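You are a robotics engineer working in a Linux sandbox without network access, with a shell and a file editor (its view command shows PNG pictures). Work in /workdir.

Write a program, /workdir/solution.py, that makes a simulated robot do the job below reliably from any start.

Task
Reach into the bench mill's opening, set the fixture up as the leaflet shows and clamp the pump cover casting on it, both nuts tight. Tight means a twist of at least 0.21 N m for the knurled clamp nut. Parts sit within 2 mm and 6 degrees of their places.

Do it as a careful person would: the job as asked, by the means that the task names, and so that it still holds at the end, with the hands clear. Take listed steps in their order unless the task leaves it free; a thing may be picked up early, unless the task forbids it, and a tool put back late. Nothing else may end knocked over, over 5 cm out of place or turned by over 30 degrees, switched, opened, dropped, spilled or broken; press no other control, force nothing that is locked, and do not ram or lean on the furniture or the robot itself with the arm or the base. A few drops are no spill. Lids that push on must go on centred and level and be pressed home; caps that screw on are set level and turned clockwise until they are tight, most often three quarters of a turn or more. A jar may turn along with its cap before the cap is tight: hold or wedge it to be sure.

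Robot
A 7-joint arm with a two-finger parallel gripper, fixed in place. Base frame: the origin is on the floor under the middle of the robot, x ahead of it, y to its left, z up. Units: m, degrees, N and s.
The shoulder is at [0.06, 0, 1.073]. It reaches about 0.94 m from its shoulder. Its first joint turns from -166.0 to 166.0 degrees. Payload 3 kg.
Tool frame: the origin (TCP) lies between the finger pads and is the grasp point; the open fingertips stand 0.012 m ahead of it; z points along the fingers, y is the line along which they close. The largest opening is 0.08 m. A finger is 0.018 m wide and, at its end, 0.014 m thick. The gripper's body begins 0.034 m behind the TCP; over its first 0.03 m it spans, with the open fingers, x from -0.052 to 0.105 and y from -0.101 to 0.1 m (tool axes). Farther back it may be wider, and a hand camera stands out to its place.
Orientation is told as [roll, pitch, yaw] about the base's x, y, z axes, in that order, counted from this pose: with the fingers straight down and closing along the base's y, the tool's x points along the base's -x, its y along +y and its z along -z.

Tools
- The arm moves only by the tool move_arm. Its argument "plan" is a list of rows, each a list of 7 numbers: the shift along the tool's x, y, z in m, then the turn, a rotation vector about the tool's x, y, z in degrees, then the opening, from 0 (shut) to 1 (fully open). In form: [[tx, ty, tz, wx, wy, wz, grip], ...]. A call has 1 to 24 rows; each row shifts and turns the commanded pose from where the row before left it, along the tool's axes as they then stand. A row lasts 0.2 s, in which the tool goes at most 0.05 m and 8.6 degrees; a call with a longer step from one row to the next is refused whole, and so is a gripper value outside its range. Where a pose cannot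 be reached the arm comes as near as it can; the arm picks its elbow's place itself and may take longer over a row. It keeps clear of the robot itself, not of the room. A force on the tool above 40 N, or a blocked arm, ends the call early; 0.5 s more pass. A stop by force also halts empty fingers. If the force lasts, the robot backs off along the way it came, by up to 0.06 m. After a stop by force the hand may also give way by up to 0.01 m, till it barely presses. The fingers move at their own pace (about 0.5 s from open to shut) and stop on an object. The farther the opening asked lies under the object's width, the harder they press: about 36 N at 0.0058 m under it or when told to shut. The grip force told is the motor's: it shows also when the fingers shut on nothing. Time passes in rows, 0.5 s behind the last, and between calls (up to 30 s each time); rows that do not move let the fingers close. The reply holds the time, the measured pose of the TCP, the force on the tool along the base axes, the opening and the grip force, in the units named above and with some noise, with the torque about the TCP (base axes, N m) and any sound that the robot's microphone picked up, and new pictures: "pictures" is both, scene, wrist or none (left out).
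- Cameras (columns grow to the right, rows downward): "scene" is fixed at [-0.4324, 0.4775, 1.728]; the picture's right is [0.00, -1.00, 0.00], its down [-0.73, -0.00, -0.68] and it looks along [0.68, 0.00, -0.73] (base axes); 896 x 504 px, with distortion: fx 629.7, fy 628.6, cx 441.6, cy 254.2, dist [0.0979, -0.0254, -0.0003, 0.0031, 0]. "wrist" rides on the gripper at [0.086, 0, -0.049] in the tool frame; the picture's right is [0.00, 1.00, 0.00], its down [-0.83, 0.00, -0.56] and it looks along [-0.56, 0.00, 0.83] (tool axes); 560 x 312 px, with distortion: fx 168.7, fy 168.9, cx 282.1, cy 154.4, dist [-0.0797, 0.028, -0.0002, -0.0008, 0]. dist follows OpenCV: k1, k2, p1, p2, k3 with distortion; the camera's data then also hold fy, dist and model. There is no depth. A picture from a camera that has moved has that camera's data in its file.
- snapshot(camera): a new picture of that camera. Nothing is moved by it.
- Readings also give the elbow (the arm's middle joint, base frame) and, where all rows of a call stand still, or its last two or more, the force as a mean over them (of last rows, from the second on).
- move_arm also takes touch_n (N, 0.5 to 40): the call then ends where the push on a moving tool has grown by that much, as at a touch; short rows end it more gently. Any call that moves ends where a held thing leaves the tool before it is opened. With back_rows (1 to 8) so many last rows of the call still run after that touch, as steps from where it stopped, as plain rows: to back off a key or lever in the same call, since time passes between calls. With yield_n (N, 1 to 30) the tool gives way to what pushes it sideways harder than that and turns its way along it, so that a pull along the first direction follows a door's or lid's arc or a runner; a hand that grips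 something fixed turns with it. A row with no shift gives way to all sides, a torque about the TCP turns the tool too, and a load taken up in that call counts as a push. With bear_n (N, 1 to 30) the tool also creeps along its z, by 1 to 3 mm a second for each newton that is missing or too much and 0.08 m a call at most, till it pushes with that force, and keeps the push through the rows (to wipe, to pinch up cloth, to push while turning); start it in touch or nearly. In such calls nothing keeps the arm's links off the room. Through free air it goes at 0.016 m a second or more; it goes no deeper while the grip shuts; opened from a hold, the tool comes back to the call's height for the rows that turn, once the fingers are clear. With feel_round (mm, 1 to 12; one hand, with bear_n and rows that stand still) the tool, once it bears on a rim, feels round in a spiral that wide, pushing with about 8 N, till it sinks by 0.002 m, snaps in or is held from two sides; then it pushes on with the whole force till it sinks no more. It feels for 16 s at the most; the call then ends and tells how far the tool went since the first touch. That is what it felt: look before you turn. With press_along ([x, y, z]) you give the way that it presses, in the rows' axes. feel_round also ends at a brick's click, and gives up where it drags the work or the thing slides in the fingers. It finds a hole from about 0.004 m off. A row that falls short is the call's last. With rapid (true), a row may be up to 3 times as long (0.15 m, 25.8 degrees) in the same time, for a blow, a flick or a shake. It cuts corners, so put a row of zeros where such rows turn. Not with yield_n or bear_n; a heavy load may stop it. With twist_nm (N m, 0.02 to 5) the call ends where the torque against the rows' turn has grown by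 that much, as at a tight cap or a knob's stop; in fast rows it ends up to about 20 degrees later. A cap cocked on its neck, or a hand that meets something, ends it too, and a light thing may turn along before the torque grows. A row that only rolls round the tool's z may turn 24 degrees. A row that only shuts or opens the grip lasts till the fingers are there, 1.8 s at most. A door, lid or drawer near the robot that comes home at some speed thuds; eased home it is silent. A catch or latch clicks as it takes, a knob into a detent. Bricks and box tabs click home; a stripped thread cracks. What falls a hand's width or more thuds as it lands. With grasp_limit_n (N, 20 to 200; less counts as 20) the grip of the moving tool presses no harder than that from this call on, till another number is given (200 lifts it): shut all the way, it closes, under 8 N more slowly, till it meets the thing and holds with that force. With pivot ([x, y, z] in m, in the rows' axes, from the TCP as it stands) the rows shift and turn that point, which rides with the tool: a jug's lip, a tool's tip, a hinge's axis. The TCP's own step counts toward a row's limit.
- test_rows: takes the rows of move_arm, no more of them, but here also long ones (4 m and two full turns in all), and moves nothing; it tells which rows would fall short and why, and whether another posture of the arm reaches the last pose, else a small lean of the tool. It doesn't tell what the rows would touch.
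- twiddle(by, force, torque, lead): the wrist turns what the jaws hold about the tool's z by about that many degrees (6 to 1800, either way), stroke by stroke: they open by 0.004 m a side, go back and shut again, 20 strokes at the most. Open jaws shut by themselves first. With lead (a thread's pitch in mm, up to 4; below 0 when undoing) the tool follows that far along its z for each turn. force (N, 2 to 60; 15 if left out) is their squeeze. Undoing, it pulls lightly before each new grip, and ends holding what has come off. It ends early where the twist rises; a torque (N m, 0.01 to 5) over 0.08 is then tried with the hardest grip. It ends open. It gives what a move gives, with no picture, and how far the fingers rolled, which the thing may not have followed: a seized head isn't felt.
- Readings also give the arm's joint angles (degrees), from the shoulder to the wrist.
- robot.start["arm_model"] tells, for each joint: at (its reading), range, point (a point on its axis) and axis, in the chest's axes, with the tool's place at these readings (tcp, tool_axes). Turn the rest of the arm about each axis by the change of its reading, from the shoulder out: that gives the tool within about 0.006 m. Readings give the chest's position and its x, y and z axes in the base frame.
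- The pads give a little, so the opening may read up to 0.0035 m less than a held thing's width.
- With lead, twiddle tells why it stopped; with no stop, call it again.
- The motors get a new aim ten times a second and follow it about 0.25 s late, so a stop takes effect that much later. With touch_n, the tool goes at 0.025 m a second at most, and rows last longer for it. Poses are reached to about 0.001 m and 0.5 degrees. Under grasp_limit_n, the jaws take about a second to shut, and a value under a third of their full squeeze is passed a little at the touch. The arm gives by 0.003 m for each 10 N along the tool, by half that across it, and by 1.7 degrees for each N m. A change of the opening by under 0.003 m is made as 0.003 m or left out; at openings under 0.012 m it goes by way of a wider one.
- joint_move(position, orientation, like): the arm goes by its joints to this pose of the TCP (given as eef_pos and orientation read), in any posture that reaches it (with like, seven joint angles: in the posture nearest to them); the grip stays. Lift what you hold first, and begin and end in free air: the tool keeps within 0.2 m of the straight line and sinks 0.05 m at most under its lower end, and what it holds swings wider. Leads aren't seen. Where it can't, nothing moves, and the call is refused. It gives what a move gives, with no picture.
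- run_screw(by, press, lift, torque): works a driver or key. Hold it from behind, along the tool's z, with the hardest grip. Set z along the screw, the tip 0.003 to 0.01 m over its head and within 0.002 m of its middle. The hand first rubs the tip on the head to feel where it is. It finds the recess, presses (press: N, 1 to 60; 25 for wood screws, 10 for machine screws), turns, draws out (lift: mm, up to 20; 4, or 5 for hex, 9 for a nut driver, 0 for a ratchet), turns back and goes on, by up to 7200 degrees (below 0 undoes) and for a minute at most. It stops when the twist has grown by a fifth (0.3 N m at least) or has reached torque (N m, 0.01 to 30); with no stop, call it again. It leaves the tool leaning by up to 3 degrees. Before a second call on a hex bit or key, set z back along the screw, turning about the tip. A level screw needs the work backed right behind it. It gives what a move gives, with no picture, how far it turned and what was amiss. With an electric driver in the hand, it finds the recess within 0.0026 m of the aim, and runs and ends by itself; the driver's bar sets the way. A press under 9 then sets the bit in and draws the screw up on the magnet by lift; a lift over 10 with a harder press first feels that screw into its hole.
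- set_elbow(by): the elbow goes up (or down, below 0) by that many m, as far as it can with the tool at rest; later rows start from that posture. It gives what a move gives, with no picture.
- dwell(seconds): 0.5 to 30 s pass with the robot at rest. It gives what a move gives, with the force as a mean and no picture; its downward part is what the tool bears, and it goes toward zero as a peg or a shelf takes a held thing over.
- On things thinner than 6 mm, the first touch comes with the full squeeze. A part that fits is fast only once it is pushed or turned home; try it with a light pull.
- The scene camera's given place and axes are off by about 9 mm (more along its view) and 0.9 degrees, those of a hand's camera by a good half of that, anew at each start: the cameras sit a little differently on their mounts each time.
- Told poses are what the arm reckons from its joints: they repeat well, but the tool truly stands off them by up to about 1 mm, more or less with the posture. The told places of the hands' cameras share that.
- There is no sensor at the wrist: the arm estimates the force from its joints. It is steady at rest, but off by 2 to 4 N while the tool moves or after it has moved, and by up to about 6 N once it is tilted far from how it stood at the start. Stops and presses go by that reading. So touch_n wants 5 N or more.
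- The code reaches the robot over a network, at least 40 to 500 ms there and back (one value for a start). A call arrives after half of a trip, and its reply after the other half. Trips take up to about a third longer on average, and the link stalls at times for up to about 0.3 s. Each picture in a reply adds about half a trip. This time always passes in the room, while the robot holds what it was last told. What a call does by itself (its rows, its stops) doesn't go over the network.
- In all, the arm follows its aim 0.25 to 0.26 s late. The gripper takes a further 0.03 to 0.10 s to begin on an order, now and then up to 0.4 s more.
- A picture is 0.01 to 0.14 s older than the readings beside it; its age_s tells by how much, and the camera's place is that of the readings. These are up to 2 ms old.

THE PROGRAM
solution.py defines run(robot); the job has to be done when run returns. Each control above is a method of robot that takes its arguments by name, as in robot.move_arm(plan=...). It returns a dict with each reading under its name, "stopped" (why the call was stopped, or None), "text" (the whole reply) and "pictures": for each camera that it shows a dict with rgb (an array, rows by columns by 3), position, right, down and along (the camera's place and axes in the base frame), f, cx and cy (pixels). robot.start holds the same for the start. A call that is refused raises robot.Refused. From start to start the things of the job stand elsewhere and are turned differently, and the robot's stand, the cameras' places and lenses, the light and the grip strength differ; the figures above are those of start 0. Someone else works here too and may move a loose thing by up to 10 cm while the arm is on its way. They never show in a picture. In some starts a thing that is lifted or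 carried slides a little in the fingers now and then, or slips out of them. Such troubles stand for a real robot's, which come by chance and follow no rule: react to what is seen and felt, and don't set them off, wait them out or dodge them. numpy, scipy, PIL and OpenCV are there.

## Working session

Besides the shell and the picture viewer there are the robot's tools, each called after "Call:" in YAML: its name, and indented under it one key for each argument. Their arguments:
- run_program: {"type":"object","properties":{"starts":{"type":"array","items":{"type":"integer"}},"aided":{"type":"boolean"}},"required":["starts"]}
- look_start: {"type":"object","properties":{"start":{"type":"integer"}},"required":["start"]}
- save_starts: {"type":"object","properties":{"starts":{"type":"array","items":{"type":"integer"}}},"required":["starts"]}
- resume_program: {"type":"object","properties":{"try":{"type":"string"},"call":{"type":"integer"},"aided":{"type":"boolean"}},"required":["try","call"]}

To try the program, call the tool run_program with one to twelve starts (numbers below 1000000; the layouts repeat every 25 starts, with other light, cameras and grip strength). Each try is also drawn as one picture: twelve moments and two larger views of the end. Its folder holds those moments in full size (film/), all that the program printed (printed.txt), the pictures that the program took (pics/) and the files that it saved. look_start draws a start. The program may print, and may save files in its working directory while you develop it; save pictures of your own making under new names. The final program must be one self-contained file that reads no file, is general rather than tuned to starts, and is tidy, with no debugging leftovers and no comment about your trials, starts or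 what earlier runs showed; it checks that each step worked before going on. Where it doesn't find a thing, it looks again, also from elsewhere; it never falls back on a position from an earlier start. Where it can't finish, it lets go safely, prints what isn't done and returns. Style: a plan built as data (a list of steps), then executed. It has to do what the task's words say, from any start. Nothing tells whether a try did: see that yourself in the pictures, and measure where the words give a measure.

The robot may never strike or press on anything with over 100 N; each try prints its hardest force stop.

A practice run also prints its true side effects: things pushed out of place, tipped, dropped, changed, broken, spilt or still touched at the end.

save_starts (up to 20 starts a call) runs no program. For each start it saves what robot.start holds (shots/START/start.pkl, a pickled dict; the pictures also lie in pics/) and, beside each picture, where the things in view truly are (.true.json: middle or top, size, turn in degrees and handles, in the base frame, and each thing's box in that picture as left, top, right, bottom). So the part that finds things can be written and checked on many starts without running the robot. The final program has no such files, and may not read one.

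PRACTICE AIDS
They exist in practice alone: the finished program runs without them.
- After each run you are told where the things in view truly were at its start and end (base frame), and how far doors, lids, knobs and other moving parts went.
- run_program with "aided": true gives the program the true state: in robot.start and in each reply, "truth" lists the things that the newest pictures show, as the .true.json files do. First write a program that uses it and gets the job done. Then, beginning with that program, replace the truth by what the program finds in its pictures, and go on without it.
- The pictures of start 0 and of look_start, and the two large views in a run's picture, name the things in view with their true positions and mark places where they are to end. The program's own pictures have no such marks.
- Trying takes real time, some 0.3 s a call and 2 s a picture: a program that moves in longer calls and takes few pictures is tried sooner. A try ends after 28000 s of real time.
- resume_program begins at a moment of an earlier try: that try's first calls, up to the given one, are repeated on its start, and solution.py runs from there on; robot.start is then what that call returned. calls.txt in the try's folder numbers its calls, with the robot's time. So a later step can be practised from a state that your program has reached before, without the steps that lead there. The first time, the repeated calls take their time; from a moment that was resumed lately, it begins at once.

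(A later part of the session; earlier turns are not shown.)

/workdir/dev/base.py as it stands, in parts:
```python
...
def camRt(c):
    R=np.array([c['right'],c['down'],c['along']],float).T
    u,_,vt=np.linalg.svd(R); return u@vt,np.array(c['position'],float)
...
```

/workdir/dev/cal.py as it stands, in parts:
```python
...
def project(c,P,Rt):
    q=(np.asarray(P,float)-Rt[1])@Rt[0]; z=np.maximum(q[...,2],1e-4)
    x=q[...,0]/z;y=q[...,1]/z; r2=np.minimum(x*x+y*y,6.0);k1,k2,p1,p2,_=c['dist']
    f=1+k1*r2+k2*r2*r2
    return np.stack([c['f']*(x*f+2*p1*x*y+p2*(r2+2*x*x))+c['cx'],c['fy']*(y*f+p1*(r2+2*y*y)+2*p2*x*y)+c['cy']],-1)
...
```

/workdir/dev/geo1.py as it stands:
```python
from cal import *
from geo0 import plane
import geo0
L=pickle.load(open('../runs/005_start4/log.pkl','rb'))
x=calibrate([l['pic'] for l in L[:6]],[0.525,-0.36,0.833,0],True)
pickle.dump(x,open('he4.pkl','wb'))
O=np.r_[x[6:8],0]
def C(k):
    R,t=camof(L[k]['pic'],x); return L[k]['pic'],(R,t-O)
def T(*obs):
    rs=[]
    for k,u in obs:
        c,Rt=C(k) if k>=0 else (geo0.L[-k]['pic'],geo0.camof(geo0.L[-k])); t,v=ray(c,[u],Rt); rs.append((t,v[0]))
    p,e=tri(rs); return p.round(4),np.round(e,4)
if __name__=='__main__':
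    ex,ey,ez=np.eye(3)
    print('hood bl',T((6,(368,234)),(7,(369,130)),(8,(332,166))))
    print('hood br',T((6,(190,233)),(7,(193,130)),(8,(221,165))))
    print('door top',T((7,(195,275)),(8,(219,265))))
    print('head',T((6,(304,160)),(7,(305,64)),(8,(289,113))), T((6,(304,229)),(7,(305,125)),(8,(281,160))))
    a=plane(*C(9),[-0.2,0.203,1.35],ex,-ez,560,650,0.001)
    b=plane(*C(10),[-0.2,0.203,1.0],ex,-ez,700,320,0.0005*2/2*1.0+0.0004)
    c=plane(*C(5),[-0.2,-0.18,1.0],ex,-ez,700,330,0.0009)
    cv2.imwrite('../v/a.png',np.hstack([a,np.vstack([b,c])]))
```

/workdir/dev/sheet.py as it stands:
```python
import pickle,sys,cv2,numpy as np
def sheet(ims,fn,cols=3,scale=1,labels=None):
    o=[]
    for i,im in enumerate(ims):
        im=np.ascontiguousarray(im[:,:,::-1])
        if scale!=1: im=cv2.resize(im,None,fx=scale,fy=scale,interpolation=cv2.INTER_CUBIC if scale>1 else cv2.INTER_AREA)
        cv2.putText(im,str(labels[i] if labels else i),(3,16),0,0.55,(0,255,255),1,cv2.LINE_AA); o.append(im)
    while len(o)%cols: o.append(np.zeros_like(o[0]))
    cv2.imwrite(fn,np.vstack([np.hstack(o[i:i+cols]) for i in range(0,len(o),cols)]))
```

```bash
cd /workdir; head -7 runs/006_start4/printed.txt; sed -n 18,34p runs/006_start4/calls.txt | tr '\n' ';'; cd dev; python -c "
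from sheet import *
L=pickle.load(open('../runs/006_start4/log.pkl','rb'))
for i,l in enumerate(L):
    if l['cam']=='wrist' and l['tag'][-1] in '0t': print(i,l['tag'],l['pose'][0],l['q'])
S=[l for l in L if l['cam']=='scene' and l['tag'] in('pin','post','washer','nut')]
sheet([l['pic']['rgb'][120:390,280:600] for l in S],'../v/a.png',cols=4,scale=1.4,labels=[l['tag'] for l in S])
"
```

```text
STOP stopped in row 2: the force on the tool passed its limit at 40 N (the readings are from after the stop); the commanded pose is now the measured one
STOP stopped in row 4: the force on the tool changed by as much as was asked; the commanded pose now lies on the row's line, as far along as the tool got
plate [0.5256, -0.3597, 0.8542] [0.5, -2.2, 2.4] [0.5256, -0.3597, 0.8542] [0.0, -2.1, 1.9] surface 0.8422
STOP stopped in row 10: the force on the tool changed by as much as was asked; the commanded pose now lies on the row's line, as far along as the tool got
board [0.4542, -0.0397, 0.757] [1.9, -1.2, 0.6] [0.4539, -0.0402, 0.7569] [1.4, -0.8, 0.5] surface 0.7449
STOP stopped in row 8: the force on the tool changed by as much as was asked; the commanded pose now lies on the row's line, as far along as the tool got
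bench [0.3247, 0.16, 0.742] [0.7, -1.4, 0.5] [0.3247, 0.16, 0.742] [0.7, -1.7, 0.7] surface 0.73
18 30.1 s move_arm;19 32.5 s move_arm;20 34.4 s move_arm;21 37.0 s move_arm;22 37.3 s snapshot;23 38.5 s move_arm;24 39.6 s move_arm;25 41.3 s move_arm;26 41.6 s snapshot;27 42.9 s move_arm;28 43.3 s snapshot;29 45.2 s move_arm;30 48.4 s joint_move;31 49.8 s move_arm;32 51.2 s dwell;33 51.5 s snapshot;34 53.2 s move_arm;0 shut [ 0.494  -0.3604  0.9991] [-26.4, 7.5, -13.6, 120.3, 2.2, 52.4, -41.2]
1 pad0 [0.2979 0.0155 0.9631] [56.9, -90.6, -62.1, 173.7, -62.2, 93.6, 51.5]
5 pin0 [0.4745 0.0931 0.7981] [110.2, -55.4, -108.8, 143.3, -80.9, 52.3, 64.7]
9 post0 [0.406  0.0934 0.7917] [115.9, -31.9, -116.9, 155.0, -72.5, 29.6, 95.4]
12 washer0 [ 0.3616 -0.0117  0.7941] [28.1, 6.3, -21.9, 170.3, 28.0, 4.8, 68.5]
16 nut0 [ 0.2832 -0.4242  0.7789] [51.4, -48.4, -121.0, 133.5, -71.5, 42.7, 74.7]
20 clamp0 [ 0.4421 -0.6124  0.803 ] [81.7, -72.1, -119.7, 78.5, -64.5, 66.2, -13.0]
24 casting0 [ 0.5431 -0.6336  0.9843] [116.0, -71.6, -130.0, 24.6, -46.7, 91.8, 44.7]
```

View /workdir/v/a.png

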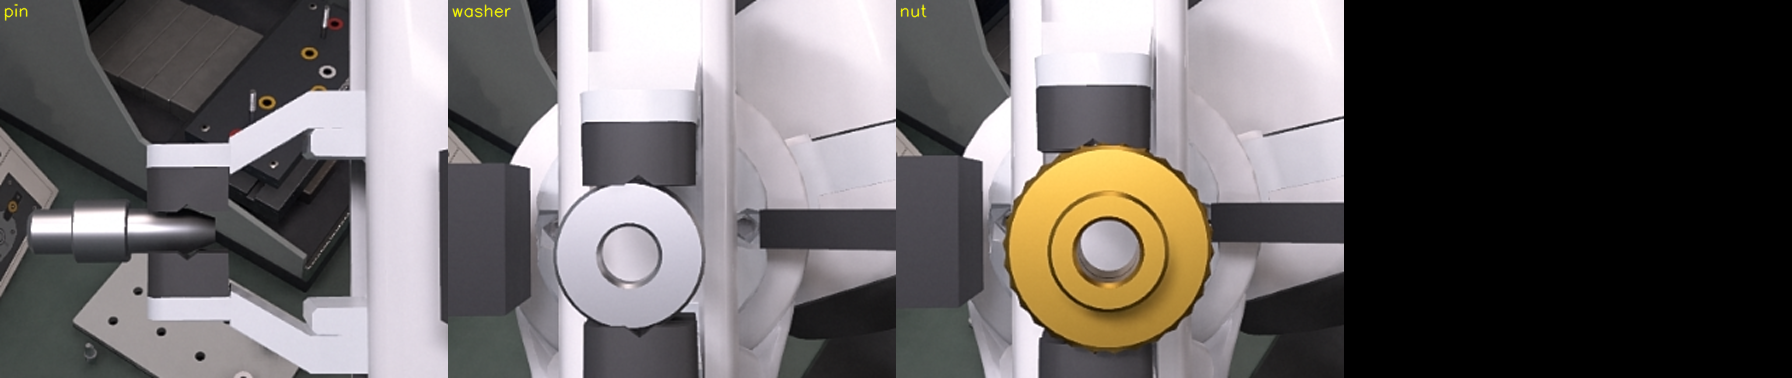

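View /workdir/runs/006_start4/film.png

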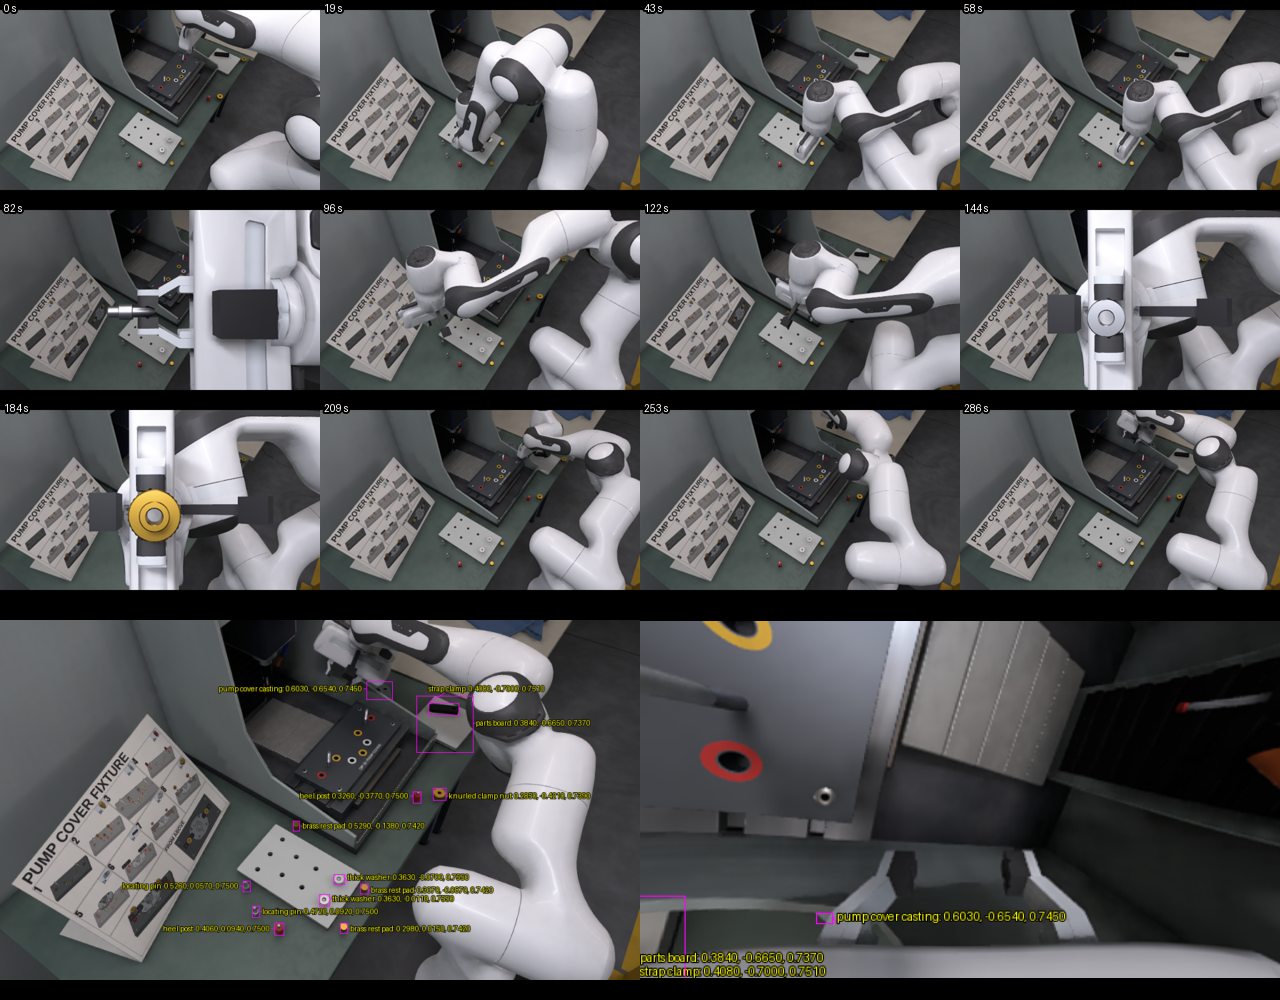

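```bash
cd /workdir
mkdir -p dev/src; cd dev/src; cat > a_head.py <<'E'
"""Sets up the pump cover fixture in the bench mill and clamps the casting on it.

All poses are 4 x 4 matrices in the station frame: its origin is on the floor under
the point midway between the fixture's studs, x points into the mill, y to the left.
A part's own frame has its origin in the middle of its foot and z along its axis.
"""
from dataclasses import dataclass, field

import cv2
import numpy as np
from scipy import ndimage
from scipy.optimize import least_squares
from scipy.spatial.transform import Rotation

E
cat > c_geom.py <<'E'
# ---------------------------------------------------------------- geometry

X, Y, Z = np.eye(3)
FINGERS_DOWN = np.diag([-1.0, 1.0, -1.0, 1.0])


class Trouble(Exception):
    """A step went wrong in a way that a fresh look may mend."""


class GiveUp(Exception):
    """The job cannot be finished."""


def unit(v):
    v = np.asarray(v, float)
    return v / np.maximum(np.linalg.norm(v, axis=-1, keepdims=True), 1e-12)


def shift(x, y=None, z=None):
    pose = np.eye(4)
    pose[:3, 3] = x if y is None else (x, y, z)
    return pose


def turn(axis, degrees):
    return twist(np.radians(degrees) * unit(axis))


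def twist(rotvec):
    pose = np.eye(4)
    pose[:3, :3] = cv2.Rodrigues(np.asarray(rotvec, float))[0]
    return pose


def inverse(pose):
    out = np.eye(4)
    out[:3, :3] = pose[:3, :3].T
    out[:3, 3] = -pose[:3, :3].T @ pose[:3, 3]
    return out


def apply(pose, points):
    return np.asarray(points, float) @ pose[:3, :3].T + pose[:3, 3]


def rotvec_of(pose):
    return Rotation.from_matrix(pose[:3, :3]).as_rotvec()


def angle_between(a, b):
    return float(np.degrees(np.arccos(np.clip(unit(a) @ unit(b), -1, 1))))


def lean_of(pose):
    """How far a part's axis leans from upright, in degrees."""
    return angle_between(pose[:3, 2], Z)


def heading_of(v):
    return float(np.degrees(np.arctan2(v[1], v[0])))


def gap_between(a, b):
    """Distance and angle from one pose to another."""
    step = inverse(a) @ b
    return np.linalg.norm(step[:3, 3]), np.degrees(np.linalg.norm(rotvec_of(step)))


def between(a, b, count):
    """Poses on the straight way from a (left out) to b."""
    spin = rotvec_of(inverse(a) @ b)
    return [shift((b[:3, 3] - a[:3, 3]) * k / count) @ a @ twist(spin * k / count)
            for k in range(1, count + 1)]


def hand_at(point, yaw=0.0, pitch=0.0):
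    """Fingers down at a point; a positive pitch raises the hand camera's side."""
    return shift(point) @ turn(Z, yaw) @ turn(Y, pitch) @ FINGERS_DOWN


def circle(radius, z=0.0, count=24, centre=(0.0, 0.0)):
    a = np.arange(count) * 2 * np.pi / count
    return np.c_[centre[0] + radius * np.cos(a), centre[1] + radius * np.sin(a),
                 np.full(count, z)]


def along_path(corners, step, closed=False):
    """Points at most a step apart along a polyline."""
    corners = np.asarray(corners, float)
    ends = np.roll(corners, -1, 0) if closed else corners[1:]
    runs = [np.linspace(a, b, int(np.linalg.norm(b - a) / step) + 1, endpoint=False)
            for a, b in zip(corners, ends)]
    return np.vstack(runs + ([] if closed else [corners[-1:]]))


def box_distance(points, centre, half):
    d = np.abs(points - centre) - half
    return np.sqrt((np.maximum(d, 0) ** 2).sum(-1)) + np.minimum(d.max(-1), 0)


E
cat > d_arm.py <<'E'
# ---------------------------------------------------------------- the arm's model

class Arm:
    """Kinematics and a model of spheres for the links, from the robot's arm model."""

    def __init__(self, start):
        model = start["arm_model"]
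        self.chest = shift(start["chest position"])
        self.chest[:3, :3] = np.array(start["chest axes"]).T
        self.zero = np.array(model["at"], float)
        self.low, self.high = np.array(model["range"], float).T
        self.points = np.array(model["point"], float)
        self.axes = unit(model["axis"])
        self.tool = shift(model["tcp"])
        self.tool[:3, :3] = Rotation.from_matrix(np.array(model["tool_axes"]).T).as_matrix()
        self.base = np.eye(4)
        elbow, wrist, across = self.points[3], self.points[5], self.axes[5]
        spheres = [(3, elbow, 0.1), (4, wrist, 0.058), (4, wrist + 0.07 * across, 0.06)]
        spheres += [(3, elbow + (wrist - elbow) * k, 0.09) for k in (0.2, 0.4)]
        spheres += [(4, elbow + (wrist - elbow) * k + 0.05 * across, 0.065) for k in (0.6, 0.8)]
        spheres += [(5, apply(self.tool, [0, 0, -z]), 0.05) for z in (0.15, 0.18, 0.21, 0.24)]
        self.sphere_links, self.sphere_centres, self.radii = map(np.array, zip(*spheres))

    @property
    def shoulder(self):
        return apply(self.base @ self.chest, self.points[0])

    def links(self, joints):
        """For each posture, how each link has moved from the model's readings."""
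        angles = np.radians(np.atleast_2d(joints) - self.zero)
        out = np.zeros((len(angles), 7, 4, 4))
        chain = self.base @ self.chest
        for j, (axis, point) in enumerate(zip(self.axes, self.points)):
            cross = np.cross(np.eye(3), axis)
            a = angles[:, j, None, None]
            step = np.tile(np.eye(4), (len(angles), 1, 1))
            step[:, :3, :3] += np.sin(a) * cross + (1 - np.cos(a)) * cross @ cross
            step[:, :3, 3] = point - step[:, :3, :3] @ point
            out[:, j] = chain = chain @ step
        return out

    def tools(self, joints):
        return self.links(joints)[:, 6] @ self.tool

    def spheres(self, joints):
        links = self.links(joints)[:, self.sphere_links]
        return np.einsum("nsij,sj->nsi", links[..., :3, :3], self.sphere_centres) + links[..., :3, 3]

    def first_guess(self, poses):
        local = inverse(self.base @ self.chest) @ poses
        flange = local[:, :3, 3] - 0.15 * local[:, :3, 2] - self.points[0]
        swing = np.degrees(np.arctan2(flange[:, 1], flange[:, 0]))
        yaw = np.degrees(np.arctan2(-local[:, 0, 1], local[:, 1, 1]))
        middle = (self.low[6] + self.high[6]) / 2
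        guess = np.tile([0.0, 20, 0, 120, 0, 45, 0], (len(poses), 1))
        guess[:, 0] = swing
        guess[:, 6] = (swing - yaw - middle + 180) % 360 - 180 + middle
        return guess

    def solve(self, poses, guess=None, rounds=40):
        """Elbow-up joint angles for tool poses, and each one's room to its joint limits."""
        poses = np.asarray(poses).reshape(-1, 4, 4)
        joints = self.first_guess(poses) if guess is None else np.tile(guess, (len(poses), 1))
        weight = np.array([1, 1, 1, 0.3, 0.3, 0.3])
        for k in range(rounds + 1):
            links = self.links(joints)
            tool = links[:, 6] @ self.tool
            spin = Rotation.from_matrix(poses[:, :3, :3] @ tool[:, :3, :3].swapaxes(1, 2))
            error = np.c_[poses[:, :3, 3] - tool[:, :3, 3], spin.as_rotvec()] * weight
            if k == rounds:
                break
            axes = np.einsum("njab,jb->nja", links[..., :3, :3], self.axes)
            points = np.einsum("njab,jb->nja", links[..., :3, :3], self.points) + links[..., :3, 3]
            jacobian = np.dstack([np.cross(axes, tool[:, None, :3, 3] - points), axes]) * weight
            wish = np.radians(joints) * [0, 0, -0.5, 0, -0.1, 0, 0] * (k < rounds - 8)
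            square = jacobian.swapaxes(1, 2) @ jacobian + 2e-4 * np.eye(6)
            rest = error - np.einsum("nja,nj->na", jacobian, wish)
            step = np.degrees(wish + (jacobian @ np.linalg.solve(square, rest[..., None]))[..., 0])
            step *= np.minimum(1, 15 / (np.abs(step).max(1, keepdims=True) + 1e-9))
            joints = np.clip(joints + step, self.low, self.high)
        room = np.minimum(joints - self.low, self.high - joints)
        room[:, 3] = np.minimum(room[:, 3], joints[:, 3] - STRAIGHT_ELBOW)
        return joints, np.where(np.linalg.norm(error, axis=1) < 0.001, room.min(1), -1.0)


E
cat > b_model.py <<'E'
STRAIGHT_ELBOW = 28.0
E
cd ..; cat > t_ik.py <<'E'
import pickle,time,glob
exec(''.join(open(f).read() for f in sorted(glob.glob('src/[a-d]_*.py'))))
import cal
d=pickle.load(open('../shots/4/start.pkl','rb')); A=Arm(d)
L=pickle.load(open('../runs/005_start4/log.pkl','rb'))+pickle.load(open('../runs/006_start4/log.pkl','rb'))
e=[np.linalg.norm(A.tools(l['q'])[0,:3,3]-l['pose'][0]) for l in L]; print('fk err',np.round(np.percentile(e,[50,100]),4))
for p,y,t in [([.298,.015,.753],0,0),([.298,.015,.753],0,15),([.298,.015,.753],90,0),([.307,-.087,.753],0,0),([.326,-.377,.76],0,0),([.603,-.654,.76],0,0),([.758,-.515,.76],0,0),([.758,-.515,.76],-30,-20),([.6,0,.85],0,-45),([.6,0,.85],180,60),([.5,0,.75],90,45)]:
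    q,r=A.solve(hand_at(p,y,t)); print(p,y,t,q.round(0),r.round(1))
t0=time.time();A.solve([hand_at([.5,0,.8],y) for y in range(200)]);print(time.time()-t0)
ims=[]
for l in L[16:20:2]+[dict(pic=d['pictures']['scene'],q=d['joint angles'])]+[dict(pic=pickle.load(open('../shots/22/start.pkl','rb'))['pictures']['scene'],q=pickle.load(open('../shots/22/start.pkl','rb'))['joint angles'])]:
    c=l['pic'];Rt=cal.camRt(c);im=c['rgb'][:,:,::-1].copy();S=A.spheres(l['q'])[0]
    for s,r in zip(S,A.radii):
        u=cal.project(c,s,Rt);cv2.circle(im,tuple(map(int,u)),int(c['f']*r/((s-Rt[1])@Rt[0][:,2])),(0,0,255),1)
    ims.append(cv2.resize(im,None,fx=.6,fy=.6,interpolation=cv2.INTER_AREA))
cv2.imwrite('../v/a.png',np.vstack([np.hstack(ims[:2]),np.hstack(ims[2:])]))
E
python t_ik.py
```

```text
fk err [0.0005 0.0011]
[0.298, 0.015, 0.753] 0 0 [[  4.  16.   0. 174.   0. -14.   4.]] [-1.]
[0.298, 0.015, 0.753] 0 15 [[  3.  12.   1. 171.   4.  11.   0.]] [2.9]
[0.298, 0.015, 0.753] 90 0 [[  4.  16.   0. 174.   0. -14. -86.]] [-1.]
[0.307, -0.087, 0.753] 0 0 [[-19.  16.  -0. 174.   0. -11. -19.]] [-1.]
[0.326, -0.377, 0.76] 0 0 [[-55.  25.  -0. 142.  -0.  13. -55.]] [31.8]
[0.603, -0.654, 0.76] 0 0 [[-50.  82.  -0.  30.   0.  66. -50.]] [-1.]
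[0.758, -0.515, 0.76] 0 0 [[-36.  82.  -0.  30.   0.  65. -36.]] [-1.]
[0.758, -0.515, 0.76] -30 -20 [[-37.  85.   1.  31.   1.  44.  -8.]] [-1.]
[0.6, 0, 0.85] 0 -45 [[  0.  28.  -0. 148.   0. -33.  -0.]] [-1.]
[0.6, 0, 0.85] 180 60 [[   0.   34.   -0.  152.    0.  -33. -180.]] [-1.]
[0.5, 0, 0.75] 90 45 [[ 18.  31.  -6. 133. -61.  48. -22.]] [40.7]
0.05484342575073242
```

View /workdir/v/a.png

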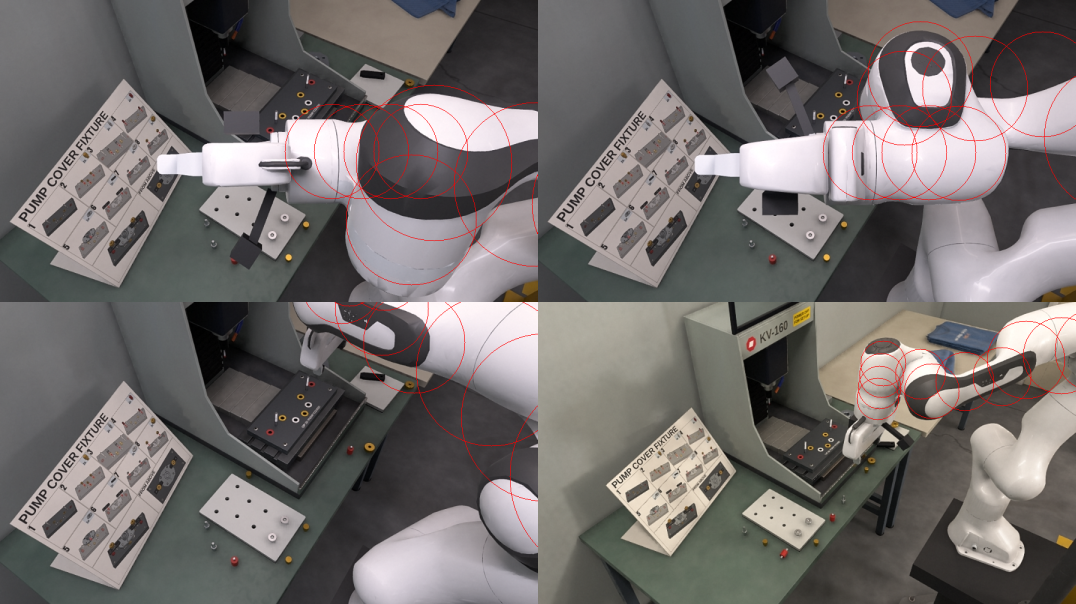

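```bash
cd /workdir/dev; cat > t_geo.py <<'E'
from geo1 import *
# leaflet corners, studs, mill table, billets
print('leaflet',[T((15,a),(b,c))[0] for a,b,c in []])
d=pickle.load(open('../shots/4/start.pkl','rb'))['pictures']['scene']
def S(s,u):
    import lay
    o,y=pickle.load(open('stations.pkl','rb'))[s%25]; c=pickle.load(open(f'../shots/{s}/start.pkl','rb'))['pictures']['scene']
    t,v=ray(c,[u]); return Rz(-y)@(t-o),Rz(-y)@v[0]
def W(k,u):
    c,Rt=C(k);t,v=ray(c,[u],Rt);return t,v[0]
for n,rs in dict(topL=[W(15,(309,166)),S(0,(24,291)),S(1,(26,234))],topR=[W(15,(137,157)),S(0,(246,144)),S(1,(261,118))],botR=[W(15,(127,3)),S(0,(326,273)),S(1,(342,262))],botL=[W(15,(329,51)),S(0,(153,431)),S(1,(153,411))]).items():
    p,e=tri(rs);print(n,p.round(3),np.round(e,3))
print('botR',hit(C(10)[0],[(435,143)],0.73,C(10)[1]),hit(C(9)[0],[(377,46)],0.73,C(9)[1]))
print('studL',T((-4,(408,218)),(-5,(460,258)),(-8,(527,93)),(-6,(312,251))))
print('studR',T((-4,(220,219)),(-6,(150,160)),(-10,(220,262))))
print('milltable',T((-4,(487,93)),(-5,(0,0))) if 0 else T((-4,(136,93)),(-5,(76,77)),(-10,(161,143)),(-11,(133,129))))
print('plate corner',T((-4,(160,121)),(-5,(107,112)),(-10,(170,163))))
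print('lip',T((-4,(79,9)),(-10,(133,90)),(-3,(164,86))))
E
python t_geo.py | tail -12
```

```text
35 0.098 [ 0.0008  0.0031 -0.0078] [-0.4   0.7  -0.08] [ 0.5243 -0.3603  0.8348] -0.09
leaflet []
topL [0.235 0.698 1.007] [0.017 0.016 0.018]
topR [0.337 0.286 1.005] [0.012 0.005 0.017]
botR [0.095 0.305 0.847] [0.008 0.011 0.006]
botL [0.084 0.662 0.756] [0.018 0.025 0.018]
botR [[0.20900487 0.24460453 0.73      ]] [[0.19200418 0.25213208 0.73      ]]
studL (array([0.0038, 0.09  , 0.8838]), array([0.0009, 0.0011, 0.0009, 0.0007]))
studR (array([ 0.0062, -0.0873,  0.8791]), array([0.0006, 0.0005, 0.0009]))
milltable (array([-0.0917, -0.171 ,  0.8085]), array([0.0006, 0.0005, 0.001 , 0.001 ]))
plate corner (array([-0.0715, -0.1495,  0.8247]), array([0.0042, 0.0014, 0.0037]))
lip (array([-0.1538, -0.2095,  0.7832]), array([0.0041, 0.0037, 0.0009]))
```

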